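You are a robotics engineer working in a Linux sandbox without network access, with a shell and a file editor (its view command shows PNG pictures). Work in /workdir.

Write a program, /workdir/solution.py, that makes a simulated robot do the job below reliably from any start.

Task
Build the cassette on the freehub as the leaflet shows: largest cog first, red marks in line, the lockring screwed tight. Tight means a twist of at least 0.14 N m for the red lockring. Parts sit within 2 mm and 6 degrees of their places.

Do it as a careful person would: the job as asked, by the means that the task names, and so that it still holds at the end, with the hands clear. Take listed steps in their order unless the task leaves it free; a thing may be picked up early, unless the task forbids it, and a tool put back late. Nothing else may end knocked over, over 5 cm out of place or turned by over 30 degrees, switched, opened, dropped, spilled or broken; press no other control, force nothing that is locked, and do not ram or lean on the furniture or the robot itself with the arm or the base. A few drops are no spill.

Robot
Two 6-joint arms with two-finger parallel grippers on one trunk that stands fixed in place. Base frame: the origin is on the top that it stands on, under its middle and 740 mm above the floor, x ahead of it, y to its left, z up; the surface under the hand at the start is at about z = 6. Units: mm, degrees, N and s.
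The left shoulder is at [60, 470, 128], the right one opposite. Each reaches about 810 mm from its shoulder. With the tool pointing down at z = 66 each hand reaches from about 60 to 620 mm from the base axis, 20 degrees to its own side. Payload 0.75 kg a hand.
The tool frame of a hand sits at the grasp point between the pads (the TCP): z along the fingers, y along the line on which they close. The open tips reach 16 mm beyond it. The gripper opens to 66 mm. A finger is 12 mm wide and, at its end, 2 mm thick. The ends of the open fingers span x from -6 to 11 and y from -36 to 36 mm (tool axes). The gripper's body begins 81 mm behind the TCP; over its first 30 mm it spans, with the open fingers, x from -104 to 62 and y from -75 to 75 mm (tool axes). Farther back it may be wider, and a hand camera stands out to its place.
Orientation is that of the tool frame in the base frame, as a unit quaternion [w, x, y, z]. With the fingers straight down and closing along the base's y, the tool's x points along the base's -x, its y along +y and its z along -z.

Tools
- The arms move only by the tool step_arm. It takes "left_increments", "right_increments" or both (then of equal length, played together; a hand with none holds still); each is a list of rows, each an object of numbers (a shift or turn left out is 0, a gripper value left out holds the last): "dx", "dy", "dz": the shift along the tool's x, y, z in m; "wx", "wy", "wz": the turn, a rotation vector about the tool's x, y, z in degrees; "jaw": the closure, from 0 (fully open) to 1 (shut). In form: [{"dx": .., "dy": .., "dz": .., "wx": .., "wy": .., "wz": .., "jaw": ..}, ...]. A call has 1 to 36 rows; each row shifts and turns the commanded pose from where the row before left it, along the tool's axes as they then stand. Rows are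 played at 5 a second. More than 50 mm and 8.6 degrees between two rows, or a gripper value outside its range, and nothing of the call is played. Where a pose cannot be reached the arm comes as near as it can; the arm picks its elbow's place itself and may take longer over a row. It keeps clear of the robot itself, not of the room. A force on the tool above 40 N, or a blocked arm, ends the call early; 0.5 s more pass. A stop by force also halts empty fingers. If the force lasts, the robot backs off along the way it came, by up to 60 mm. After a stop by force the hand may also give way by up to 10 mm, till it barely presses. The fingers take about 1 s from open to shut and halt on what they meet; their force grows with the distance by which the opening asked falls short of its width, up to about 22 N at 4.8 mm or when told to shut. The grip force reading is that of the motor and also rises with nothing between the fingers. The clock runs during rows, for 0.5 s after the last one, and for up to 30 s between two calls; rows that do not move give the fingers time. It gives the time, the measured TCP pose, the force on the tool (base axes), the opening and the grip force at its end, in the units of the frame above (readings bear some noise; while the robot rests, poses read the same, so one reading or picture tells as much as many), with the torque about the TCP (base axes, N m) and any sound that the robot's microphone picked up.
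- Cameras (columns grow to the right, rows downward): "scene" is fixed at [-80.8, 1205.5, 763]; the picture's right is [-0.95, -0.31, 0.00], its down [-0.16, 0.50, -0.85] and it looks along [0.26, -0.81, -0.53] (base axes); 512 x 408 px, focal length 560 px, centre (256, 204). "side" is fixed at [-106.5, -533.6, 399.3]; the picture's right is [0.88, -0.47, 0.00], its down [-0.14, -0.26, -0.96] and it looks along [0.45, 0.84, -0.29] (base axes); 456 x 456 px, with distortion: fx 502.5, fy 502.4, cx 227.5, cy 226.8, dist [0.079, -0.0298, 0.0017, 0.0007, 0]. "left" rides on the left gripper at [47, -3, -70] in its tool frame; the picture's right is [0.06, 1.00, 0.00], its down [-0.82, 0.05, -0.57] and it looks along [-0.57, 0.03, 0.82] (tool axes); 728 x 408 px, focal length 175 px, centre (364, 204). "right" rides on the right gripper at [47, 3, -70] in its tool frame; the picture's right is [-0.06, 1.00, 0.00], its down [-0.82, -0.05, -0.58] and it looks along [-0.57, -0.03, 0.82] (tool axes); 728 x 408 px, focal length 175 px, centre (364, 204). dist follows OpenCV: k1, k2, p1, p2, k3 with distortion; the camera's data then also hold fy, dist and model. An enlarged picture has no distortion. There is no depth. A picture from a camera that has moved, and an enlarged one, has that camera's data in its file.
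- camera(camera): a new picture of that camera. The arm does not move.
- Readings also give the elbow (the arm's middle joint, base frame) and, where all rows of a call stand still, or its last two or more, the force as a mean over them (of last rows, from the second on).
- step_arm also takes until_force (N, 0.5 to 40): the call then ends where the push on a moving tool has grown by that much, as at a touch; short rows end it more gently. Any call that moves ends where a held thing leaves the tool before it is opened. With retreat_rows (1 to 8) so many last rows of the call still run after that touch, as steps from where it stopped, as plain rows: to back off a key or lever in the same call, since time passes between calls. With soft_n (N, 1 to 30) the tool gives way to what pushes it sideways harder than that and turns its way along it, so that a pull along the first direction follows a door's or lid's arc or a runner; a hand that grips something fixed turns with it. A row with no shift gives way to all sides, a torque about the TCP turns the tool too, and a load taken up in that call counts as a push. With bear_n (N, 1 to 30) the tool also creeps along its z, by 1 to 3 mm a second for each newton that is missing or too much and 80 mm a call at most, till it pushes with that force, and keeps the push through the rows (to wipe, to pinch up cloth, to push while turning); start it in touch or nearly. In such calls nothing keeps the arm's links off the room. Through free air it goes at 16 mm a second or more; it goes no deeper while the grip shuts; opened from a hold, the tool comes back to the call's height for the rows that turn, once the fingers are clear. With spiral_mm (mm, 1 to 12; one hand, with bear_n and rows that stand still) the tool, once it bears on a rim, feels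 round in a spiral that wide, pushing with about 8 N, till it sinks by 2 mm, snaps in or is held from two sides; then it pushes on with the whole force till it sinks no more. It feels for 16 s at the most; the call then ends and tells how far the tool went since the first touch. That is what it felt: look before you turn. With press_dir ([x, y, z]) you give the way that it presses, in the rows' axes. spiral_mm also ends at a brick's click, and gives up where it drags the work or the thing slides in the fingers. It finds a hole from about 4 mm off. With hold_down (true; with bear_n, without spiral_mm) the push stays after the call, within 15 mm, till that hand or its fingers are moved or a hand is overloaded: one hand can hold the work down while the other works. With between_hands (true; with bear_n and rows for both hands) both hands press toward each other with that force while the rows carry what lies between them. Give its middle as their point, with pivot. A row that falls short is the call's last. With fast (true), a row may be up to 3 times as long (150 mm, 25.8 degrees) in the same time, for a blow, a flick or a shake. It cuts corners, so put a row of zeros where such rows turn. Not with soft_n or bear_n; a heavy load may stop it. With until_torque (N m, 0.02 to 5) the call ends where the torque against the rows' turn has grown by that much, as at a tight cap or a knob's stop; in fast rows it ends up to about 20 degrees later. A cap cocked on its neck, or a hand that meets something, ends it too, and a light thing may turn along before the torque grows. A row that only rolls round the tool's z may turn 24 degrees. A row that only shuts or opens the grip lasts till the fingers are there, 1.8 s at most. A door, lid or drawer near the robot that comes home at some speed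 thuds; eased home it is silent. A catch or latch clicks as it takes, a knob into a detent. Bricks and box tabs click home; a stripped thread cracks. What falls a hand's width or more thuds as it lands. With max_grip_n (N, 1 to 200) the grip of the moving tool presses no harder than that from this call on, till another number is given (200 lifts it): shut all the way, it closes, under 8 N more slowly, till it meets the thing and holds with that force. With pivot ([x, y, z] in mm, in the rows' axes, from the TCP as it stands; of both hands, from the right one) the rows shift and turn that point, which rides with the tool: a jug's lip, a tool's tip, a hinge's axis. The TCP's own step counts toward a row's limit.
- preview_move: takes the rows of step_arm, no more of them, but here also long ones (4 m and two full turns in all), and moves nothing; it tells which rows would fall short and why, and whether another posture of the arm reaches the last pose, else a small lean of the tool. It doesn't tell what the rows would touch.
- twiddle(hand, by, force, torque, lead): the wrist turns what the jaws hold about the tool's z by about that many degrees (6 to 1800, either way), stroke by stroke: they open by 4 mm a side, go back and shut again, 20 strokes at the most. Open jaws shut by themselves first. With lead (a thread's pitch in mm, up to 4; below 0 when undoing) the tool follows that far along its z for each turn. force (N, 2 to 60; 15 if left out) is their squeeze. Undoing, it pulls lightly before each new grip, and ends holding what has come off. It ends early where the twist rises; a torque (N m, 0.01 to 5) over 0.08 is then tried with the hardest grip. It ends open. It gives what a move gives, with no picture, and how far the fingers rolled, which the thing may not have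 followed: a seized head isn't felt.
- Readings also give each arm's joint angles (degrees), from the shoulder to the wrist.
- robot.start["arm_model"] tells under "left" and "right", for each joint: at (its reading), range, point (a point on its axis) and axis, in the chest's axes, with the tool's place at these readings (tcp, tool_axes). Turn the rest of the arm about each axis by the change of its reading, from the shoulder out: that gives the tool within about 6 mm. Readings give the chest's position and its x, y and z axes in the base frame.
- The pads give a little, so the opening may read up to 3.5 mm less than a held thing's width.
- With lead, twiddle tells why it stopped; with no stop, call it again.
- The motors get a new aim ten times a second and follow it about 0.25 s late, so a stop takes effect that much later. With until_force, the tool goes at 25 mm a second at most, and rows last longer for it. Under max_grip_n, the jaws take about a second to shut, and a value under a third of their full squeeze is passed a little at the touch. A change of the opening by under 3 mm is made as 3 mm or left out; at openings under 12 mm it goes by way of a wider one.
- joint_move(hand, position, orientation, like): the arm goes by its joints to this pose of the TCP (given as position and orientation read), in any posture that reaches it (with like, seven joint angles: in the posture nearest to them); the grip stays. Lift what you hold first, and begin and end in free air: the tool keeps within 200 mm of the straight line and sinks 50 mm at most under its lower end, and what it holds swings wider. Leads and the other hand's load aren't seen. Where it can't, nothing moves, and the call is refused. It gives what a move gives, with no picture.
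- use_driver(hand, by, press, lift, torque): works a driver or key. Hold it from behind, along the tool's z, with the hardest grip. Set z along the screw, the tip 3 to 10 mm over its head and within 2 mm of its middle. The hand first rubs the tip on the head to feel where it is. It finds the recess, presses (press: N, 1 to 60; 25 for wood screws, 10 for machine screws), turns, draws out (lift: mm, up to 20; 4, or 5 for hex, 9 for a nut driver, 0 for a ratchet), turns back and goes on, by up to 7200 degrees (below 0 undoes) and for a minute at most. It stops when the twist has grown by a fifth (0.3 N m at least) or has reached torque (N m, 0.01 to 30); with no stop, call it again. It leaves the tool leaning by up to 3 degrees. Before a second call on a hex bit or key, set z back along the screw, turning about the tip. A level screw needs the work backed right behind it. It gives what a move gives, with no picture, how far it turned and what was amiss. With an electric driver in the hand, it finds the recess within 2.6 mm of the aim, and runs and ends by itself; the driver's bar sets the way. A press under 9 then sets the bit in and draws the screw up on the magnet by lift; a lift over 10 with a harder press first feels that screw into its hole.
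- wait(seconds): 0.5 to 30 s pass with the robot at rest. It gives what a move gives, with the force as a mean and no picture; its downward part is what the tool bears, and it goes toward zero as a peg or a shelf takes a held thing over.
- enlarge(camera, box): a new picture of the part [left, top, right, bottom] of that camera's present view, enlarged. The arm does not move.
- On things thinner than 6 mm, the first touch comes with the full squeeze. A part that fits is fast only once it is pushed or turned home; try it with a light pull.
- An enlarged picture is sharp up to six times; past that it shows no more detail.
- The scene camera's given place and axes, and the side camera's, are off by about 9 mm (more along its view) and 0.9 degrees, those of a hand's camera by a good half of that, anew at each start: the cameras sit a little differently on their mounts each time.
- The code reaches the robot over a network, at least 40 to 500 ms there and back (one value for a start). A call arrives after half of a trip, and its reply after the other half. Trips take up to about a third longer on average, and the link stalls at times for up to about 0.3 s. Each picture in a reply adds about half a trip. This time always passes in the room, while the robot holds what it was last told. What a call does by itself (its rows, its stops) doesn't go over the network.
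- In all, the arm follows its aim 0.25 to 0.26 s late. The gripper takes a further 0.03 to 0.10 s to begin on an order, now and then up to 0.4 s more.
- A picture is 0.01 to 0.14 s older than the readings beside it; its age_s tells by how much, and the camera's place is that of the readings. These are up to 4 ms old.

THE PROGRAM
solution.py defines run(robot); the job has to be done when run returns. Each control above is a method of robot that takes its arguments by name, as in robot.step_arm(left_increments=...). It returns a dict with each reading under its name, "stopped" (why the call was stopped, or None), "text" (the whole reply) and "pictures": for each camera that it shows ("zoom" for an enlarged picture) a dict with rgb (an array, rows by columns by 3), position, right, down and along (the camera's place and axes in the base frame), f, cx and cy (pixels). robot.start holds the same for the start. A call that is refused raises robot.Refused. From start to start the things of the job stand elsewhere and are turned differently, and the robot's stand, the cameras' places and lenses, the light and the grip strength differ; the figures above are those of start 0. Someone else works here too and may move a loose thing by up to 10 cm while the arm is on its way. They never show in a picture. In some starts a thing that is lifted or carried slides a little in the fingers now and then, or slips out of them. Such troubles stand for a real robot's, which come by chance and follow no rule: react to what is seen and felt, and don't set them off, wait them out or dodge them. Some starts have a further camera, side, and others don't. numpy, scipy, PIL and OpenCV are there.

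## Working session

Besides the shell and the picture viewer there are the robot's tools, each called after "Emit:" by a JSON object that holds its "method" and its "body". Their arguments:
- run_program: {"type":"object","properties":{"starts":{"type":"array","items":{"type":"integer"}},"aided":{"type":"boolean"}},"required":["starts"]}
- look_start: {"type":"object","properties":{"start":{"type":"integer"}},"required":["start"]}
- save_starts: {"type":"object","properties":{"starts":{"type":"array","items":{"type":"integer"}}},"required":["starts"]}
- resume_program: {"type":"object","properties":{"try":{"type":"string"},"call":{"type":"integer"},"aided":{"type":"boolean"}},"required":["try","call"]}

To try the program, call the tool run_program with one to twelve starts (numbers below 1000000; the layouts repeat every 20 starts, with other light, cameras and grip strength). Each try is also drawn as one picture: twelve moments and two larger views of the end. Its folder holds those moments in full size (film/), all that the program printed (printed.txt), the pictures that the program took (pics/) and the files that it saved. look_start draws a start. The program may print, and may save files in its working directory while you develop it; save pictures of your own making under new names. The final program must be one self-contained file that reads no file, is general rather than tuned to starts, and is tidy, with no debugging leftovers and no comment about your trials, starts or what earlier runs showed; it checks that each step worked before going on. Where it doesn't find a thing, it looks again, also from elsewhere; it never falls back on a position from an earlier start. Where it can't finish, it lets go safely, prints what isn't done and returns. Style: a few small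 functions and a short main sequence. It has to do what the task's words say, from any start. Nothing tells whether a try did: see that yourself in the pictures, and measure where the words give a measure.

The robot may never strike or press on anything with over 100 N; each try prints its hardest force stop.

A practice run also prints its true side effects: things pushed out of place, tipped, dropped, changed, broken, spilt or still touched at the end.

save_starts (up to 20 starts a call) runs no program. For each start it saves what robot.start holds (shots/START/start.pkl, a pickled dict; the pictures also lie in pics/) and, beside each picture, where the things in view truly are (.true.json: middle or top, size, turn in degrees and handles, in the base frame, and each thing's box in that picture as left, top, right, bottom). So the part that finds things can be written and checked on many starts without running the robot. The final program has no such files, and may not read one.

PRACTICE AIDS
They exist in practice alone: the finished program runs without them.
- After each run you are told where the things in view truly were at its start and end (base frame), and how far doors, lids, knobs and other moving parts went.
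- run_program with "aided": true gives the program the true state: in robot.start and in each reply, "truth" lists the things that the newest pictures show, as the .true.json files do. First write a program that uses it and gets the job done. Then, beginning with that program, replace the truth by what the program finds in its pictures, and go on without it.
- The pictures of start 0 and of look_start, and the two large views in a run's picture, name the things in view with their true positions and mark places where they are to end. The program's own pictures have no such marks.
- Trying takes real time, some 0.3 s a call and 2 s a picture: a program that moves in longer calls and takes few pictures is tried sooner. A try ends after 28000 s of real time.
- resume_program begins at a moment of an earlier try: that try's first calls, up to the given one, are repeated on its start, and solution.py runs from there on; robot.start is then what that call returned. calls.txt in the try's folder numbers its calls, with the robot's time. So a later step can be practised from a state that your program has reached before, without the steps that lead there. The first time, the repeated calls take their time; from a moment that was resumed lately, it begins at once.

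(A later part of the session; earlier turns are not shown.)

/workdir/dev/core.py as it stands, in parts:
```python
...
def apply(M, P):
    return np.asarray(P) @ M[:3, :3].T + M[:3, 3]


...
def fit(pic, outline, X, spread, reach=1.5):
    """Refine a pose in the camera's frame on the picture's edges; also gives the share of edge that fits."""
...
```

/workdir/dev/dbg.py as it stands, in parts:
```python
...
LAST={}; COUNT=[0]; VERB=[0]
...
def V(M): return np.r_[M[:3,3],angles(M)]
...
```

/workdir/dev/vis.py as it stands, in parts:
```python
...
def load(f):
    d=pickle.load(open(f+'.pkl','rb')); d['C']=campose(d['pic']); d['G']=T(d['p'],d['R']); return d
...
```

View /workdir/view/a.png

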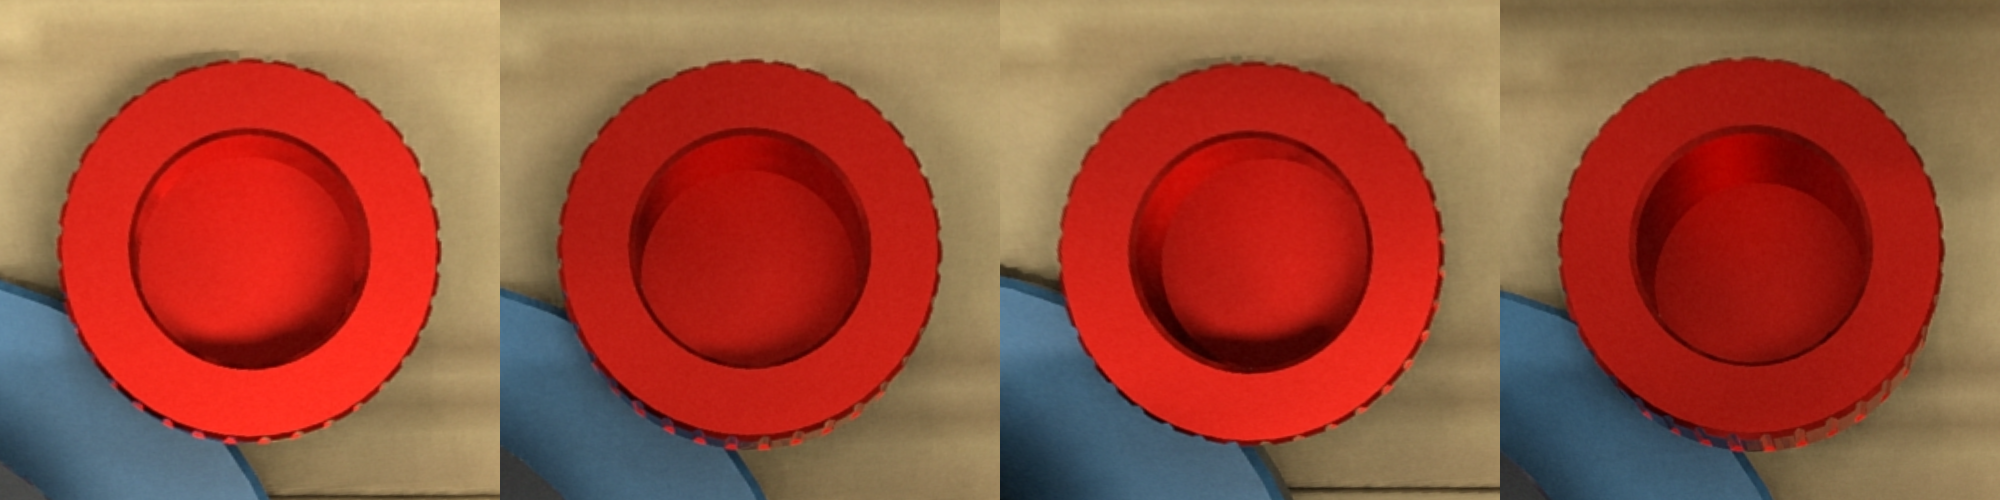

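```bash
cd /workdir
cat > dev/m3.py <<'E'
import pickle,sys
exec(open('/workdir/dev/core.py').read()); exec(open('/workdir/dev/dbg.py').read())
K=pickle.load(open('/workdir/runs/013_start19/kept.pkl','rb'))
hub=K[0]['hub']; print(V(hub))
for k in K:
    if k['tag'] in ('hub','dropped','over'):
        C=k['tool']@k['camera']; X,q=fit(k['pic'],hub_outline,inv(C)@hub,(3,3,3,2,2,2),2.5)
        print(k['tag'],k['read'][:3,3],V(inv(hub)@C@X),'top',apply(inv(hub)@C@X,[0,0,70]),round(q,2),LAST['x'][6].round(2), V(inv(C@X)@k['W']) if 'W' in k else '')
E
python dev/m3.py
```

```text
[310.94 217.73  -0.82  -0.02  -0.02   0.07]
hub [326.58 215.35 130.35] [-0.    0.    0.01  0.   -0.    0.02] top [-0.    0.   70.01] 0.85 0.21 
hub [318.58 218.73 108.83] [-0.1   0.04  0.04 -0.01  0.03 -0.15] top [-0.06  0.05 70.04] 0.93 0.21 
hub [318.56 218.49  96.35] [-0.33  0.06  0.3   0.    0.02 -0.1 ] top [-0.31  0.05 70.3 ] 0.94 0.24 
hub [317.38 242.61  88.5 ] [-0.39 -0.25  0.09  0.05  0.04 -0.23] top [-0.35 -0.3  70.09] 0.92 0.23 
hub [315.72 196.4   92.24] [ 0.07  0.13  0.45 -0.02  0.01  0.06] top [ 0.08  0.16 70.45] 0.89 0.21 
over [316.   220.04 110.41] [-0.65 -0.21 -0.19 -0.09  0.2  -0.  ] top [-0.4  -0.1  69.81] 0.96 0.18 [ 0.77  0.21 75.04  0.13 -0.17  0.39]
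dropped [314.36 221.12 123.16] [-0.27 -0.24 -0.32 -0.06  0.15 -0.13] top [-0.08 -0.17 69.68] 0.94 0.18 
over [316.47 217.48  87.49] [-0.29  0.04  0.22  0.01  0.05 -0.  ] top [-0.23  0.03 70.22] 0.86 0.21 [ 0.93 -0.33 75.63 -0.03  0.83  0.43]
dropped [313.3  220.11  95.88] [ 0.1   0.02  0.31  0.07 -0.05 -0.09] top [ 0.03 -0.06 70.31] 0.93 0.22 
over [318.36 218.88  88.98] [-0.21 -0.18  0.36 -0.01  0.03  0.  ] top [-0.17 -0.16 70.36] 0.85 0.25 [ 0.73  1.41 76.5  -0.04  0.68  0.08]
dropped [316.12 219.92 100.81] [-0.14 -0.1   0.05  0.01 -0.04 -0.02] top [-0.19 -0.12 70.05] 0.91 0.2 
over [314.21 217.4   88.22] [-0.39 -0.03  0.29  0.01  0.    0.  ] top [-0.38 -0.04 70.29] 0.83 0.16 [-0.67 -0.2  75.73 -0.05  0.3   0.24]
dropped [311.21 221.2   97.88] [ 0.05  0.09  0.12  0.03 -0.05 -0.08] top [-0.01  0.05 70.12] 0.87 0.22 
over [315.76 215.49  88.79] [-0.03  0.12  0.43  0.01 -0.01  0.  ] top [-0.04  0.11 70.43] 0.76 0.15 [ 0.76 -2.44 76.    0.53  1.11  0.03]
dropped [314.01 216.42 100.55] [ 0.15 -0.08  0.31  0.07 -0.05  0.  ] top [ 0.08 -0.16 70.31] 0.88 0.18 
```

```bash
cd /workdir && ls -la . dev runs && cat dev/core.py
```

```text
.:
total 56
drwxr-xr-x  8 agent agent  4096 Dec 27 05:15 .
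drwxr-xr-x 22 root  root   4096 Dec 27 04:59 ..
drwxr-xr-x  2 agent agent  4096 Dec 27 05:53 dev
drwxr-xr-x  2 agent agent  4096 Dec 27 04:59 pics
drwxr-xr-x 23 agent agent  4096 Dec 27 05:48 runs
drwxr-xr-x 22 agent agent  4096 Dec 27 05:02 shots
-rw-r--r--  1 agent agent 16845 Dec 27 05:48 solution.py
drwxr-xr-x  3 agent agent  4096 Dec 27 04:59 start0
drwxr-xr-x  2 agent agent  4096 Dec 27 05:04 view

dev:
total 140
drwxr-xr-x 2 agent agent  4096 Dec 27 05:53 .
drwxr-xr-x 8 agent agent  4096 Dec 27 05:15 ..
-rw-r--r-- 1 agent agent  2827 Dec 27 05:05 base.py
-rw-r--r-- 1 agent agent  5390 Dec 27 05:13 cams.pkl
-rw-r--r-- 1 agent agent 13085 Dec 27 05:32 core.py
-rw-r--r-- 1 agent agent  2192 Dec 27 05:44 dbg.py
-rw-r--r-- 1 agent agent  1437 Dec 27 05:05 e1.py
-rw-r--r-- 1 agent agent  1170 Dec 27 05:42 e10.py
-rw-r--r-- 1 agent agent  2568 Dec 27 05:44 e11.py
-rw-r--r-- 1 agent agent  1568 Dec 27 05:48 e12.py
-rw-r--r-- 1 agent agent   921 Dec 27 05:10 e2.py
-rw-r--r-- 1 agent agent  1240 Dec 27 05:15 e3.py
-rw-r--r-- 1 agent agent  1883 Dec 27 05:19 e4.py
-rw-r--r-- 1 agent agent  1280 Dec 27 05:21 e5.py
-rw-r--r-- 1 agent agent   553 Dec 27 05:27 e6.py
-rw-r--r-- 1 agent agent   909 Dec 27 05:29 e7.py
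-rw-r--r-- 1 agent agent  1790 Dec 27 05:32 e8.py
-rw-r--r-- 1 agent agent  3076 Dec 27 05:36 e9.py
-rw-r--r-- 1 agent agent   424 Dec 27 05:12 fing.npy
-rw-r--r-- 1 agent agent  2679 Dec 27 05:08 g1.py
-rw-r--r-- 1 agent agent  2934 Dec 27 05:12 g2.py
-rw-r--r-- 1 agent agent   529 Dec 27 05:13 g3.py
-rw-r--r-- 1 agent agent  2174 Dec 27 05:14 g4.py
-rw-r--r-- 1 agent agent  2689 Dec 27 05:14 g5.py
-rw-r--r-- 1 agent agent  1593 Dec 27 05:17 g6.py
-rw-r--r-- 1 agent agent   729 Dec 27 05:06 grid.py
-rw-r--r-- 1 agent agent  1319 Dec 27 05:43 m1.py
-rw-r--r-- 1 agent agent  1572 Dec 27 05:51 m2.py
-rw-r--r-- 1 agent agent   509 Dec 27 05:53 m3.py
-rw-r--r-- 1 agent agent  4681 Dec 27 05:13 vis.py

runs:
total 92
drwxr-xr-x 23 agent agent 4096 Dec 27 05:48 .
drwxr-xr-x  8 agent agent 4096 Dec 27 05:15 ..
drwxr-xr-x  4 agent agent 4096 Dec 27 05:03 002_start0
drwxr-xr-x  4 agent agent 4096 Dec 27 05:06 003_start0
drwxr-xr-x  4 agent agent 4096 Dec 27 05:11 004_start0
drwxr-xr-x  4 agent agent 4096 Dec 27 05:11 004_start10
drwxr-xr-x  4 agent agent 4096 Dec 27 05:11 004_start11
drwxr-xr-x  4 agent agent 4096 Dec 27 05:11 004_start4
drwxr-xr-x  4 agent agent 4096 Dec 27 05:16 005_start0
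drwxr-xr-x  4 agent agent 4096 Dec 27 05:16 005_start11
drwxr-xr-x  4 agent agent 4096 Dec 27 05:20 006_start0
drwxr-xr-x  4 agent agent 4096 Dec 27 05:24 007_start0
drwxr-xr-x  4 agent agent 4096 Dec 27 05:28 008_start0
drwxr-xr-x  4 agent agent 4096 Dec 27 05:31 009_start0
drwxr-xr-x  4 agent agent 4096 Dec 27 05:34 010_start0
drwxr-xr-x  4 agent agent 4096 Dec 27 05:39 011_start0
drwxr-xr-x  4 agent agent 4096 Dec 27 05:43 012_start1
drwxr-xr-x  4 agent agent 4096 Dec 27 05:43 012_start11
drwxr-xr-x  4 agent agent 4096 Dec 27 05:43 012_start13
drwxr-xr-x  4 agent agent 4096 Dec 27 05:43 012_start14
drwxr-xr-x  4 agent agent 4096 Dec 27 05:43 012_start2
drwxr-xr-x  4 agent agent 4096 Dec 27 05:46 013_start19
drwxr-xr-x  4 agent agent 4096 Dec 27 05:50 014_start19
import cv2
import numpy as np
from numpy.linalg import inv, norm
from scipy.optimize import least_squares
from scipy.spatial.transform import Rotation

DOWN = np.diag([-1.0, 1.0, -1.0])
FINGER = np.array([[14.4, 12.6, -7.7], [9.39, 1.5, 17.3], [9.4, 0, 17.2], [-0.54, 0, 17.05], [-9.5, 2.5, -8.0]])
TIP = np.array([4.4, 0, 17.1])
SAG, FRICTION = np.array([[0, -0.3, 0.1, 0.1, -0.15, 0], [0.05, 0.45, 0.22, 0.15, 0.1, 0.05]])
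TOOTH = ([0, 43, 49, 56, 64, 71, 79, 86, 94, 109, 131, 154, 180],
         [1.5, 1.5, 1.05, 0.41, -0.4, -1.09, -1.81, -2.32, -2.74, -3.29, -3.76, -4.04, -4.14])
BRIGHT, STEEL, RED, BLUE, GOLD, DARK = np.array(
    [[.3, .3, .4], [-.3, 0, 1.3], [1, -.8, -.2], [-.7, 0, .7], [.4, .6, -1.2], [-.8, -.2, 0]])


def turn(*v):
    return Rotation.from_rotvec(np.ravel(v), degrees=True).as_matrix()


def angles(R):
    return Rotation.from_matrix(R[:3, :3]).as_rotvec(degrees=True)


def pose(p=(0, 0, 0), R=np.eye(3)):
    M = np.eye(4)
    M[:3, :3], M[:3, 3] = R, p
    return M


def nudge(x):
    return pose(x[:3], turn(x[3:6]))


def apply(M, P):
    return np.asarray(P) @ M[:3, :3].T + M[:3, 3]


def offset(A, B):
    return np.r_[A[:3, 3] - B[:3, 3], angles(A[:3, :3] @ B[:3, :3].T)]


def moved(M, x):
    return pose(M[:3, 3] + x[:3], turn(x[3:6]) @ M[:3, :3]) if len(x) > 3 else pose(M[:3, 3] + x, M[:3, :3])


def yaw(M):
    return np.degrees(np.arctan2(M[1, 0] - M[0, 1], M[0, 0] + M[1, 1]))


def pixels(pic, P):
    return np.array([pic['cx'], pic['cy']]) - 0.5 + pic['f'] * P[..., :2] / np.maximum(P[..., 2:], 1)


def sample(img, u):
    flat = u.reshape(-1, u.shape[-2], 2).astype('f4')
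    v = cv2.remap(img, flat[..., 0], flat[..., 1], cv2.INTER_LINEAR, borderValue=(np.nan,) * 3)
    return v.reshape(u.shape[:-1] + img.shape[2:])


# Outlines: rows of [point, direction along the edge, colour that is stronger on its inner side].

def curve(f, t, colour):
    return np.c_[f(t), f(t + 0.5) - f(t - 0.5), np.tile(colour, (len(t), 1))]


def polar(r, a, z=0):
    return np.c_[r * np.cos(np.radians(a)), r * np.sin(np.radians(a)), z + 0 * np.asarray(a)]


def arc(r, z, colour, middle=0, half=180, n=60):
    return curve(lambda a: polar(r, a, z), middle + half * (2 * np.arange(n) + 1 - n) / n, colour)


def path(corners, colour, counts):
    return np.vstack([curve(lambda t: a + np.outer((t + 1) / (n + 1), b - a), np.arange(n), colour)
                      for a, b, n in zip(corners, corners[1:], counts) if n])


def wall(r, height, colour, eye, bore=False):
    edge = arc(r, 0, colour, n=72)
    facing = ((eye - edge[:, :3])[:, :2] * edge[:, :2]).sum(1) > 0
    edge[facing != bore, 2] = -height
    return edge


def pitch_radius(teeth):
    return 6.35 / np.sin(np.pi / teeth)


def cog_outline(teeth):
    phases = (360 * np.arange(teeth)[:, None] + [-20, 20, 60, 75, 115, 160, 200, 245, 285, 300]).ravel()
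    radius = lambda t: pitch_radius(teeth) + np.interp(abs((t + 180) % 360 - 180), *TOOTH)
    edge = curve(lambda t: polar(radius(t), 180 + t / teeth), phases, STEEL)
    return lambda eye: edge


def ring_outline(height, colour, bore=True):
    return lambda eye: np.vstack([wall(21, height, colour, eye)] + [wall(17.9, height, -colour, eye, True)] * bore)


def hub_outline(eye):
    near = np.degrees(np.arctan2(eye[1], eye[0]))
    arrow = np.array([[-31, 0, 6], [-41.5, 5, 6], [-41.5, -5, 6], [-31, 0, 6.]])
    return np.vstack([arc(6.05, 65.05, -BRIGHT, n=40), arc(14.85, 65.15, BRIGHT, near + 180, 70, 30),
                      arc(14.96, 71.66, BRIGHT, near, 75, 30), arc(44.2, 4.2, BLUE, near, 120, 80),
                      path(arrow, RED, [10, 8, 10])])


def finger_outline(gap):
    right = FINGER + [0, gap / 2, 0]
    return np.vstack([path(right, DARK, [16, 0, 12, 16]), path(right[::-1] * [1, -1, 1], DARK, [16, 12, 0, 16])])


def project(pic, X, edge):
    u = pixels(pic, apply(X, edge[:, :3]))
    t = pixels(pic, apply(X, edge[:, :3] + 0.01 * edge[:, 3:6])) - u
    return u, t[:, ::-1] * [-1, 1] / (norm(t, axis=1, keepdims=True) + 1e-12)


def smooth(pic, sigma):
    img = cv2.GaussianBlur(pic['rgb'].astype('f4'), (0, 0), sigma)
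    img[pic['hidden']] = np.nan
    return img


def search(pic, outline, X, span, step=1.0, yaws=(0,)):
    """The shift in its own plane, and the turn, at which an outline meets the most contrast."""
    scale = pic['f'] / norm(X[:3, 3])
    img = smooth(pic, max(0.7, 0.5 * step * scale))
    g = np.arange(-span, span + 0.01, step)
    shifts = np.stack(np.meshgrid(g, g, [0]), -1).reshape(-1, 1, 3)
    best = -np.inf, X
    for a in yaws:
        edge = outline(inv(X)[:3, 3])
        Y = X @ pose(R=turn(0, 0, a))
        n = project(pic, Y, edge)[1] * max(1, 0.8 * step * scale)
        u = pixels(pic, apply(Y, edge[:, :3] + shifts))
        contrast = np.nan_to_num(((sample(img, u - n) - sample(img, u + n)) * edge[:, 6:]).sum(-1))
        score = np.tanh(contrast / 25).mean(1)
        if score.max() > best[0]:
            best = score.max(), Y @ pose(shifts[score.argmax(), 0])
    return best[1]


def find_edges(img, u, n, colour, reach):
    s = np.arange(-reach - 1, reach + 1.01, 0.5)
    v = sample(img, u[:, None] + s[:, None] * n[:, None])
    drop = v[:, :-2] - v[:, 2:]
    seen = np.isfinite(drop).all((1, 2))
    d = np.nan_to_num((drop * colour[:, None]).sum(-1))
    i, k = np.arange(len(d)), d[:, 1:-1].argmax(1) + 1
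    a, b, c = d[i, k - 1], d[i, k], d[i, k + 1]
    at = s[k + 1] + np.clip(0.25 * (a - c) / np.minimum(a - 2 * b + c, -1e-6), -0.25, 0.25)
    return at, seen, seen & (b > 2.5), np.sign(np.nan_to_num(drop[i, k]) @ BRIGHT)


def fit(pic, outline, X, spread, reach=1.5):
    """Refine a pose in the camera's frame on the picture's edges; also gives the share of edge that fits."""
    img, start, scale = smooth(pic, 0.8), X, pic['f'] / norm(X[:3, 3])
    x = np.zeros(7)
    for r in np.geomspace(max(reach * scale, 2), 2, 6):
        edge = outline(inv(X)[:3, 3])
        u, n = project(pic, X, edge)
        at, seen, ok, glow = find_edges(img, u, n, edge[:, 6:], r)

        def error(x):
            miss = ((pixels(pic, apply(start @ nudge(x), edge[:, :3])) - u) * n).sum(1) - at + glow * x[6]
            return miss * ok
        for _ in range(4):
            e = error(x)
            J = np.stack([(error(x + d) - e) / 1e-3 for d in np.eye(7) * 1e-3], 1)
            w = 1 / (1 + (e / (0.2 * r)) ** 2) ** 2 / (0.4 * r) ** 2
            stiff = np.diag(1 / np.r_[spread, 0.5] ** 2)
            x = x - np.linalg.solve((J.T * w) @ J + stiff, (J.T * w) @ e + stiff @ x)
        X = start @ nudge(x)
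    good = ok & (abs(error(x)) < max(0.7, 0.12 * scale))
    DEBUG(pic, project(pic, X, edge)[0], u + at[:, None] * n, good, seen, x)
    return X, good.sum() / max(seen.sum(), 0.5 * len(edge))


class Hand:
    def __init__(self, robot, side):
        self.robot, self.side = robot, side
        self.note(robot.start)
        self.aim = self.read.copy()
        self.mount = inv(self.read) @ self.lens(robot.start['pictures'][side])
        self.camera = self.mount.copy()
        self.lean = np.eye(3)
        self.lag = np.zeros(6)

    @staticmethod
    def lens(pic):
        axes = np.stack([pic['right'], pic['down'], pic['along']], 1)
        return pose(pic['position'], Rotation.from_matrix(axes).as_matrix())

    def note(self, reply):
        w, x, y, z = reply[self.side + '_orientation']
        self.read = pose(reply[self.side + '_position'], Rotation.from_quat([x, y, z, w]).as_matrix())
        self.gap = reply[self.side + '_finger_gap']
        self.reply = reply
        return reply

    def jacobian(self):
        """How the tool shifts and turns for one degree of each joint."""
        model, M, axes = self.robot.start['arm_model'][self.side], np.eye(4), []
        for rest, now, point, axis in zip(model['at'], self.reply[self.side + '_joint angles'], model['point'], model['axis']):
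            if any(axis):
                axes.append((M[:3, :3] @ axis, apply(M, point)))
                M = M @ pose(point, turn(np.multiply(axis, now - rest))) @ inv(pose(point))
        return np.array([np.r_[np.radians(np.cross(u, apply(M, model['tcp']) - p)), u] for u, p in axes]).T

    @property
    def tool(self):
        return pose(self.read[:3, 3], self.lean @ self.read[:3, :3])

    def rows(self, aim, step=30, **more):
        d = offset(aim, self.aim)
        n = int(max(norm(d[:3]) / step, norm(d[3:]) / 8)) + 1
        rows = []
        for _ in range(n):
            R = self.aim[:3, :3].T
            rows.append(dict(zip(('dx', 'dy', 'dz', 'wx', 'wy', 'wz'), np.r_[R @ d[:3] / 1000 / n, R @ d[3:] / n].tolist()), **more))
            self.aim = moved(self.aim, d / n)
        return rows

    def play(self, rows, **options):
        for i in range(0, len(rows), 36):
            reply = self.note(self.robot.step_arm(**{self.side + '_increments': rows[i:i + 36]}, **options))
            if reply['stopped']:
                print('STOP', reply['stopped'])
                self.aim = self.read.copy()
                break
        return reply

    def go(self, *goals, step=30, **options):
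        rows = []
        for goal in goals:
            rows += self.rows(pose(goal[:3, 3], self.lean.T @ goal[:3, :3]), step)
        return self.play(rows + [{'dx': 0.0}], **options)

    def push(self, d, step=30, **options):
        return self.play(self.rows(moved(self.aim, np.array(d, float)), step) + [{'dx': 0.0}], **options)

    def settle(self, goal, tolerance=0.4, tries=12, height=1.0):
        """Come to rest on a pose in spite of the joints' friction, by pulling each joint just hard enough."""
        for k in range(tries):
            miss = offset(goal, self.tool)
            TRACE(k, miss)
            if norm(miss[:2]) < tolerance and abs(miss[2]) < height and norm(miss[3:]) < 1:
                return True
            J = self.jacobian()
            need, pull = np.linalg.solve(J, miss), np.linalg.solve(J, offset(self.aim, self.read))
            way = np.sign(need)
            least = SAG + way * FRICTION + need
            pull = np.where(abs(need) < 0.06, pull, way * np.maximum(way * least, way * pull + 0.5 * abs(need)))
            self.play(self.rows(moved(self.read, J @ pull)) + [{'dx': 0.0}])
        return False

    def jaws(self, gap, **options):
        return self.play([{'jaw': float(np.clip(1 - gap / 66, 0, 1))}, {'dx': 0.0}, {'dx': 0.0}], **options)

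    def look(self, points=None):
        """A picture, enlarged round some points of the room, with the fingers blanked out."""
        if points is None:
            pic = self.robot.camera(camera=self.side)['pictures'][self.side]
        else:
            wide = self.robot.start['pictures'][self.side]
            u = pixels(wide, apply(inv(self.tool @ self.camera), points))
            size = wide['rgb'].shape[1::-1]
            low = np.clip(u.min(0), 0, np.subtract(size, 40))
            box = np.r_[low, np.clip(u.max(0), low + 40, size)]
            pic = self.robot.enlarge(camera=self.side, box=[int(b) for b in box])['pictures']['zoom']
        self.read = self.lens(pic) @ inv(self.mount)
        hidden = np.zeros(pic['rgb'].shape[:2], 'u1')
        for s in (1, -1):
            long = np.vstack([FINGER[1] + 2.6 * (FINGER[0] - FINGER[1]), FINGER[1:4], FINGER[3] + 2.6 * (FINGER[4] - FINGER[3])])
            u = pixels(pic, apply(inv(self.camera), (long + [0, self.gap / 2, 0]) * [1, s, 1]))
            cv2.fillConvexPoly(hidden, cv2.convexHull(np.int32(u)), 1)
        return dict(pic, hidden=cv2.dilate(hidden, np.ones((7, 7))) > 0)

    def calibrate(self):
        """Find where the camera truly sits on the hand, from the open fingers."""
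        outline = lambda eye: finger_outline(self.gap)
        pic = self.look()
        pic['hidden'][:] = False
        X = inv(self.mount)
        tries = [fit(pic, outline, search(pic, outline, X @ pose([0, 0, z]), 20), [3, 3, 3, .3, .3, .3], 2) for z in range(-16, 17, 4)]
        self.camera = inv(max(tries, key=lambda t: t[1])[0])
        pic = self.look(apply(self.tool, finger_outline(self.gap)[:, :3]))
        pic['hidden'][:] = False
        X, share = fit(pic, outline, inv(self.camera), [2, 2, 2, .4, .4, .4], 1)
        self.camera = inv(X)
        return share

    def see(self, outline, where, size, span=0, yaws=(0,), spread=(3, 3, 3, 2, 2, 2), reach=1.5):
        pic = self.look(apply(where, polar(size + span + 2, np.arange(0, 360, 30))) if np.isscalar(size) else apply(where, size))
        X = inv(self.tool @ self.camera) @ where
        if span:
            X = search(pic, outline, X, span, 1.0, yaws)
        X, share = fit(pic, outline, X, spread, reach)
        self.pic = pic
        return self.tool @ self.camera @ X, share

    def level(self, where, heading=None):
        """Correct the hand's reckoned lean by a thing that is known to lie level."""
        fix = turn(0, 0, yaw(where) if heading is None else heading) @ where[:3, :3].T
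        self.lean = fix @ self.lean
        return pose(self.read[:3, 3] + fix @ (where[:3, 3] - self.read[:3, 3]), fix @ where[:3, :3])
```

```bash
cd /workdir && cat dev/dbg.py && echo ------- && cat dev/e9.py && echo ------- && cat dev/e11.py && echo ------- && cat dev/e10.py && echo ------ && cat dev/m1.py && cat dev/grid.py
```

```text
import pickle, time
np.set_printoptions(precision=2, suppress=True, linewidth=200)
LAST={}; COUNT=[0]; VERB=[0]
def DEBUG(pic,u,e,good,seen,x): LAST.update(pic=pic,u=u,e=e,good=good,seen=seen,x=x)
def TRACE(k,miss):
    if VERB[0]: print('   settle',k,miss)
def V(M): return np.r_[M[:3,3],angles(M)]
def snap(name):
    im=LAST['pic']['rgb'][...,::-1].copy()
    for (x,y),g,s in zip(LAST['u'],LAST['good'],LAST['seen']):
        if s and 0<=x<im.shape[1]-1 and 0<=y<im.shape[0]-1: cv2.circle(im,(int(round(x)),int(round(y))),1,(0,255,0) if g else (255,0,255),-1)
    COUNT[0]+=1; cv2.imwrite(f'{COUNT[0]:03d}_{name}.jpg',im)
def side(robot,name,X,half=60,cam='side'):
    if cam not in robot.start['pictures']: cam='scene'
    w=robot.start['pictures'][cam]; P=apply(inv(Hand.lens(w)),np.array(X,float)); u=pixels(w,P); h=half*w['f']/P[2]; H,W=w['rgb'].shape[:2]
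    r=robot.enlarge(camera=cam,box=[int(v) for v in (max(0,u[0]-h),max(0,u[1]-h),min(W,u[0]+h),min(H,u[1]+h))])
    COUNT[0]+=1; cv2.imwrite(f'{COUNT[0]:03d}_{name}.jpg',r['pictures']['zoom']['rgb'][...,::-1])
    return r
def state(h,tag):
    r=h.reply; s=h.side
    print(tag,'t',r['time'],'p',h.read[:3,3],'lag',offset(h.read,h.aim),'F',r[s+'_wrist_force'],'gap',h.gap,r[s+'_finger_force'],[l for l in r['text'].split('\n') if not l.startswith(('left','right','chest','time'))])
HUBBOX=np.vstack([polar(48,np.arange(0,360,30),5),polar(22,np.arange(0,360,30),70)])
def travel(L,goal,z=125):
    L.go(pose([*L.read[:2,3],max(z,L.read[2,3])],L.tool[:3,:3]),pose([*goal[:2,3],z],goal[:3,:3]),goal)
KEPT=[]
def keep(h,tag,**kw):
    KEPT.append(dict(tag=tag,pic={k:v for k,v in h.pic.items()},tool=h.tool,camera=h.camera,gap=h.gap,read=h.read,**kw)); pickle.dump(KEPT,open('kept.pkl','wb'))
def redblob(h,z=10,near=None):
    pic=h.look(); r=pic['rgb'].astype(float); m=(r[...,0]>2.5*r[...,1])&(r[...,0]>50)
    n,lab,st,cen=cv2.connectedComponentsWithStats(m.astype('u1')); C=h.tool@h.camera; out=[]
    for i in range(1,n):
        d=C[:3,:3]@np.r_[(cen[i]-[pic['cx'],pic['cy']])/pic['f'],1]; P=C[:3,3]+d*(z-C[2,3])/d[2]
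        if st[i,4]>30: out.append((norm(P[:2]-near),P,st[i,4]))
    return min(out,key=lambda t:t[0])[1]
-------
def run(robot):
    L=Hand(robot,'left')
    print('cal',L.calibrate())
    def inh(W): return V(inv(L.tool@pose(TIP,DOWN))@W)
    travel(L,pose([325,215,130],DOWN))
    hub,q=L.see(hub_outline,pose([310,215,0]),HUBBOX,span=18,reach=4,spread=(5,5,5,3,3,4))
    hub=L.level(hub,0)
    hub,q=L.see(hub_outline,hub,HUBBOX); print('hub',V(hub),q); lean=L.lean.copy()
    for N,c,a,sd in [(19,[245,355],-8,1),(17,[350,465],6,1),(16,[455,355],-4,-1),(18,[455,145],-1,-1)]:
        W=pose([*c,21.8],turn(0,0,a)); out=cog_outline(N); R=pitch_radius(N)+1.5
        travel(L,W@pose([0,0,30],DOWN)@pose(-TIP))
        W,q=L.see(out,W,R,span=10,yaws=(-4,0,4)); W=L.level(W)
        L.jaws(60)
        def pry(up): return W@pose([0,sd*(R+2),-1.8+up],turn(-20*sd,0,0)@DOWN)@pose(-TIP-[0,sd*30,-10])
        L.go(pry(25)); L.settle(pry(15),1,4)
        W,q=L.see(out,W,R,span=4); W=L.level(W); snap('cog'); print(N,'tilted',q)
        L.settle(pry(7),.8,4); L.settle(pry(0),.6,8)
        W,q=L.see(out,W,R,span=2); W0=W; side(robot,'s',[*c,25]); print('down',offset(pry(0),L.tool))
        L.jaws(46,max_grip_n=3); L.note(robot.wait(seconds=1)); state(L,'pressed')
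        for k in range(4):
            W,q=L.see(out,W,R,span=7,spread=(3,3,3,6,6,4),reach=3); print(k,V(inv(W0)@W),round(q,2),L.gap,L.reply['left_finger_force'],(L.read[:3,3]))
            L.push([0,0,5 if k==0 else 2.5],step=1.5)
        W,q=L.see(out,W,R,span=7,spread=(3,3,3,6,6,4),reach=3); print(V(inv(W0)@W),round(q,2),L.gap,L.reply['left_finger_force'],(L.read[:3,3])); snap('cog')
        side(robot,'s',[*c,25])
        L.jaws(66); L.push([0,0,20]); 
        wall=(R+16)/2
        def grip(up): return pose(apply(W,[0,sd*wall,0])*[1,1,0]+[0,0,W0[2,3]+up],W0[:3,:3]@DOWN)@pose(-TIP)
        L.go(grip(20)); L.jaws(R-16+12); L.settle(grip(10),1,4)
        W,q=L.see(out,W,R,span=5,spread=(3,3,3,6,6,4),reach=3); print('free',V(inv(W0)@W),round(q,2)); snap('cog')
        L.settle(grip(4),.8,4); L.settle(grip(.3),.8,8,.5); print('down',offset(grip(0),L.tool))
        L.jaws(0,max_grip_n=200); state(L,'shut')
        W,q=L.see(out,W,R,span=5,spread=(3,3,3,6,6,4),reach=3); print('held',inh(W),round(q,2)); H=inv(L.tool)@W
        L.push([0,0,25],step=4); state(L,'up')
        W,q=L.see(out,L.tool@H,R,span=5,spread=(3,3,3,6,6,4),reach=3); print('lifted',inh(W),round(q,2)); H=inv(L.tool)@W; snap('cog')
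        side(robot,'s',[*c,40])
        if q<.5: L.jaws(66); continue
        L.lean=lean
        def over(up): return hub@pose([0,0,73.8+up])@inv(H)
        travel(L,over(20))
        W,q=L.see(out,L.tool@H,R,span=3); print('carried',inh(W),round(q,2)); H=inv(L.tool)@W
        L.settle(over(8),.6,6); L.settle(over(3.5),.35,14,.7)
        W,q=L.see(out,L.tool@H,R); print('over',V(inv(hub)@W),round(q,2)); snap('over')
        side(robot,'s',[310,215,65])
        L.jaws(L.gap+10); L.push([0,0,10]); 
        W,q=L.see(out,hub@pose([0,0,36]),R+8,span=3,yaws=(-6,-3,0,3,6),reach=4,spread=(3,3,6,3,3,4)); print('dropped',V(inv(hub)@W),round(q,2)); snap('dropped')
        side(robot,'s',[310,215,55]); L.jaws(66)
-------
def run(robot):
    L=Hand(robot,'left')
    print('cal',L.calibrate()); print(type(robot.start.get('truth')),str(robot.start.get('truth'))[:200])
    def inh(W): return V(inv(L.tool@pose(TIP,DOWN))@W)
    travel(L,pose([325,215,130],DOWN))
    hub,q=L.see(hub_outline,pose([310,215,0]),HUBBOX,span=18,reach=4,spread=(5,5,5,3,3,4))
    hub=L.level(hub,0)
    hub,q=L.see(hub_outline,hub,HUBBOX); print('hub',V(hub),q); lean=L.lean.copy(); keep(L,'hub',hub=hub)
    for d in ([5,0,105],[5,0,92],[5,25,92],[5,-25,92]):
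        L.go(hub@pose(d,DOWN)); h2,q=L.see(hub_outline,hub,HUBBOX); print('hub',V(h2),q); keep(L,'hub',hub=h2)
    L.go(hub@pose([5,0,130],DOWN))
    P=redblob(L,near=[370,170]); print(P)
    for d,yw in (([30,0,110],0),([10,0,100],0),([40,-20,55],0),([5,-10,55],0),([20,-10,100],-60)):
        L.go(pose(P+d,turn(0,0,yw)@DOWN)); L.pic=L.look(P+polar(35,np.arange(0,360,30))); keep(L,'lock',P=P); cv2.imwrite(f'lock{len(KEPT)}.jpg',L.pic['rgb'][...,::-1])
    r=side(robot,'s',P,35); print(r.keys(),r.get('truth')); r=side(robot,'s',P,35,'scene')
    print(robot.wait(seconds=.5).get('truth'))
    k=0
    for c,h,col,err in [([295,30],1.85,GOLD,[0,0]),([295,100],2.56,DARK,[.6,0]),([225,100],2.56,DARK,[0,1.]),([365,100],2.56,DARK,[-1.4,0]),([225,30],2.56,DARK,[0,-2.])]:
        W=pose([*c,20+h]); out=ring_outline(h,col); R=21
        travel(L,W@pose([0,0,30],DOWN)@pose(-TIP)); L.jaws(54)
        W,q=L.see(out,W,R,span=12,spread=(3,3,5,2,2,.1)); snap('ring'); keep(L,'ring',W=W); print('ring',V(W),q)
        W=pose(W[:3,3])
        L.settle(W@pose([0,0,5],DOWN)@pose(-TIP),1,4)
        W,q=L.see(out,W,R,span=3,spread=(3,3,3,2,2,.1)); snap('ring'); keep(L,'ring',W=W); print('ring',V(W),q);W=pose(W[:3,3])
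        L.settle(W@pose([0,0,-4],DOWN)@pose(-TIP),.7,6)
        L.jaws(0); state(L,'shut')
        W,q=L.see(out,W,R,span=3,spread=(3,3,3,2,2,.1)); print('held',inh(W),round(q,2)); H=inv(L.tool)@W
        L.push([0,0,25],step=4); state(L,'up')
        W,q=L.see(out,L.tool@H,R,span=3,spread=(3,3,3,3,3,.1)); print('lifted',inh(W),round(q,2)); H=inv(L.tool)@W; snap('ring')
        def over(up): return hub@pose([*err,72+h+up])@inv(H)
        travel(L,over(20))
        L.settle(over(8),.6,4); L.settle(over(2),.3,14,.7)
        W,q=L.see(out,L.tool@H,R+3,spread=(3,3,3,3,3,.1)); print('over',V(inv(hub)@W),round(q,2)); snap('over'); keep(L,'over',W=W,hub=hub)
        L.jaws(L.gap+10); L.push([0,0,20]); 
        L.see(hub_outline,hub,HUBBOX); snap('dropped'); keep(L,'dropped',hub=hub)
        side(robot,'s',[310,215,55],40); L.jaws(66)
-------
def run(robot):
    L=Hand(robot,'left'); Rr=Hand(robot,'right')
    print('cal',L.calibrate(),Rr.calibrate())
    seen={}; data=[]
    def keep(h,r):
        for t in r.get('truth',[]) if isinstance(r.get('truth'),list) else r.get('truth',{}).get('things',[]):
            seen[t['name']+str(t.get('centre'))]=t
        pic=list(r['pictures'].values())[0]
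        data.append(dict(pic=pic,side=h.side,mount=h.mount,camera=h.camera,gap=h.gap))
    Rr.go(pose([300,-330,260],DOWN))
    for P in ([215,150,260],[370,150,260]):
        L.go(pose(P,DOWN))
        keep(L,robot.camera(camera='left'))
        for u in (60,243,426):
            for v in (0,110):
                keep(L,robot.enlarge(camera='left',box=[u,v,u+243,v+136]))
    L.go(pose([300,330,260],DOWN))
    for P in ([215,-100,260],[400,-100,280]):
        Rr.go(pose(P,DOWN))
        keep(Rr,robot.camera(camera='right'))
        for u in (243,426):
            keep(Rr,robot.enlarge(camera='right',box=[u,60,u+243,196]))
    for t in seen.values():
        if 'cog' not in t['name'] and 'shim' not in t['name']: print({k:v for k,v in t.items() if k!='box'})
    pickle.dump(data,open('survey.pkl','wb'))
------
import pickle,sys
exec(open('/workdir/dev/core.py').read()); exec(open('/workdir/dev/dbg.py').read())
def mosaic(data,z=15):
    xs,ys=np.arange(700,60,-1.),np.arange(560,-330,-1.)
    G=np.stack([*np.meshgrid(xs,ys,indexing='ij'),np.full((len(xs),len(ys)),z)],-1)
    out=np.zeros(G.shape,'f4'); best=np.zeros(G.shape[:2])
    for d in data:
        pic=d['pic']; C=Hand.lens(pic)@inv(d['mount'])@d['camera']
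        hidden=np.zeros(pic['rgb'].shape[:2],'u1')
        for s in (1,-1):
            long=np.vstack([FINGER[1]+2.6*(FINGER[0]-FINGER[1]),FINGER[1:4],FINGER[3]+2.6*(FINGER[4]-FINGER[3])])
            u=pixels(pic,apply(inv(d['camera']),(long+[0,d['gap']/2,0])*[1,s,1])); cv2.fillConvexPoly(hidden,cv2.convexHull(np.int32(u)),1)
        img=pic['rgb'].astype('f4'); img[cv2.dilate(hidden,np.ones((7,7)))>0]=np.nan
        P=apply(inv(C),G); v=sample(img,pixels(pic,P))
        q=np.where(np.isfinite(v[...,0]),pic['f']*(C[2,3]/norm(P,axis=-1))**3,0)
        m=q>best; out[m]=v[m]; best[m]=q[m]
    return out
ims=[]
for k in sys.argv[1:]:
    im=mosaic(pickle.load(open(f'/workdir/runs/012_start{k}/survey.pkl','rb')))[...,::-1].astype('u1').copy(); cv2.putText(im,k,(5,30),0,1,(255,0,255),2); ims.append(im)
cv2.imwrite('/workdir/view/a.png',np.vstack([np.hstack(ims[i:i+2]) for i in range(0,len(ims),2)]))
import sys, cv2, numpy as np
# grid.py out cols height files...
out,k,h=sys.argv[1],int(sys.argv[2]),int(sys.argv[3])
ims=[]
for f in sys.argv[4:]:
    rot=f.endswith('@'); f=f.rstrip('@')
    im=cv2.imread(f if f.endswith('.png') or f.endswith('.jpg') else f+'.png')
    if rot: im=cv2.rotate(im,cv2.ROTATE_180)
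    im=cv2.resize(im,None,fx=h/im.shape[0],fy=h/im.shape[0],interpolation=cv2.INTER_AREA if h<im.shape[0] else cv2.INTER_CUBIC)
    cv2.putText(im,f.split('/')[-1][:28],(3,14),0,0.5,(255,0,255),1); ims.append(im[:h])
rows=[np.hstack(ims[i:i+k]) for i in range(0,len(ims),k)]
W=max(r.shape[1] for r in rows)
cv2.imwrite('/workdir/view/'+out+'.png',np.vstack([np.pad(r,((0,0),(0,W-r.shape[1]),(0,0))) for r in rows]))
```

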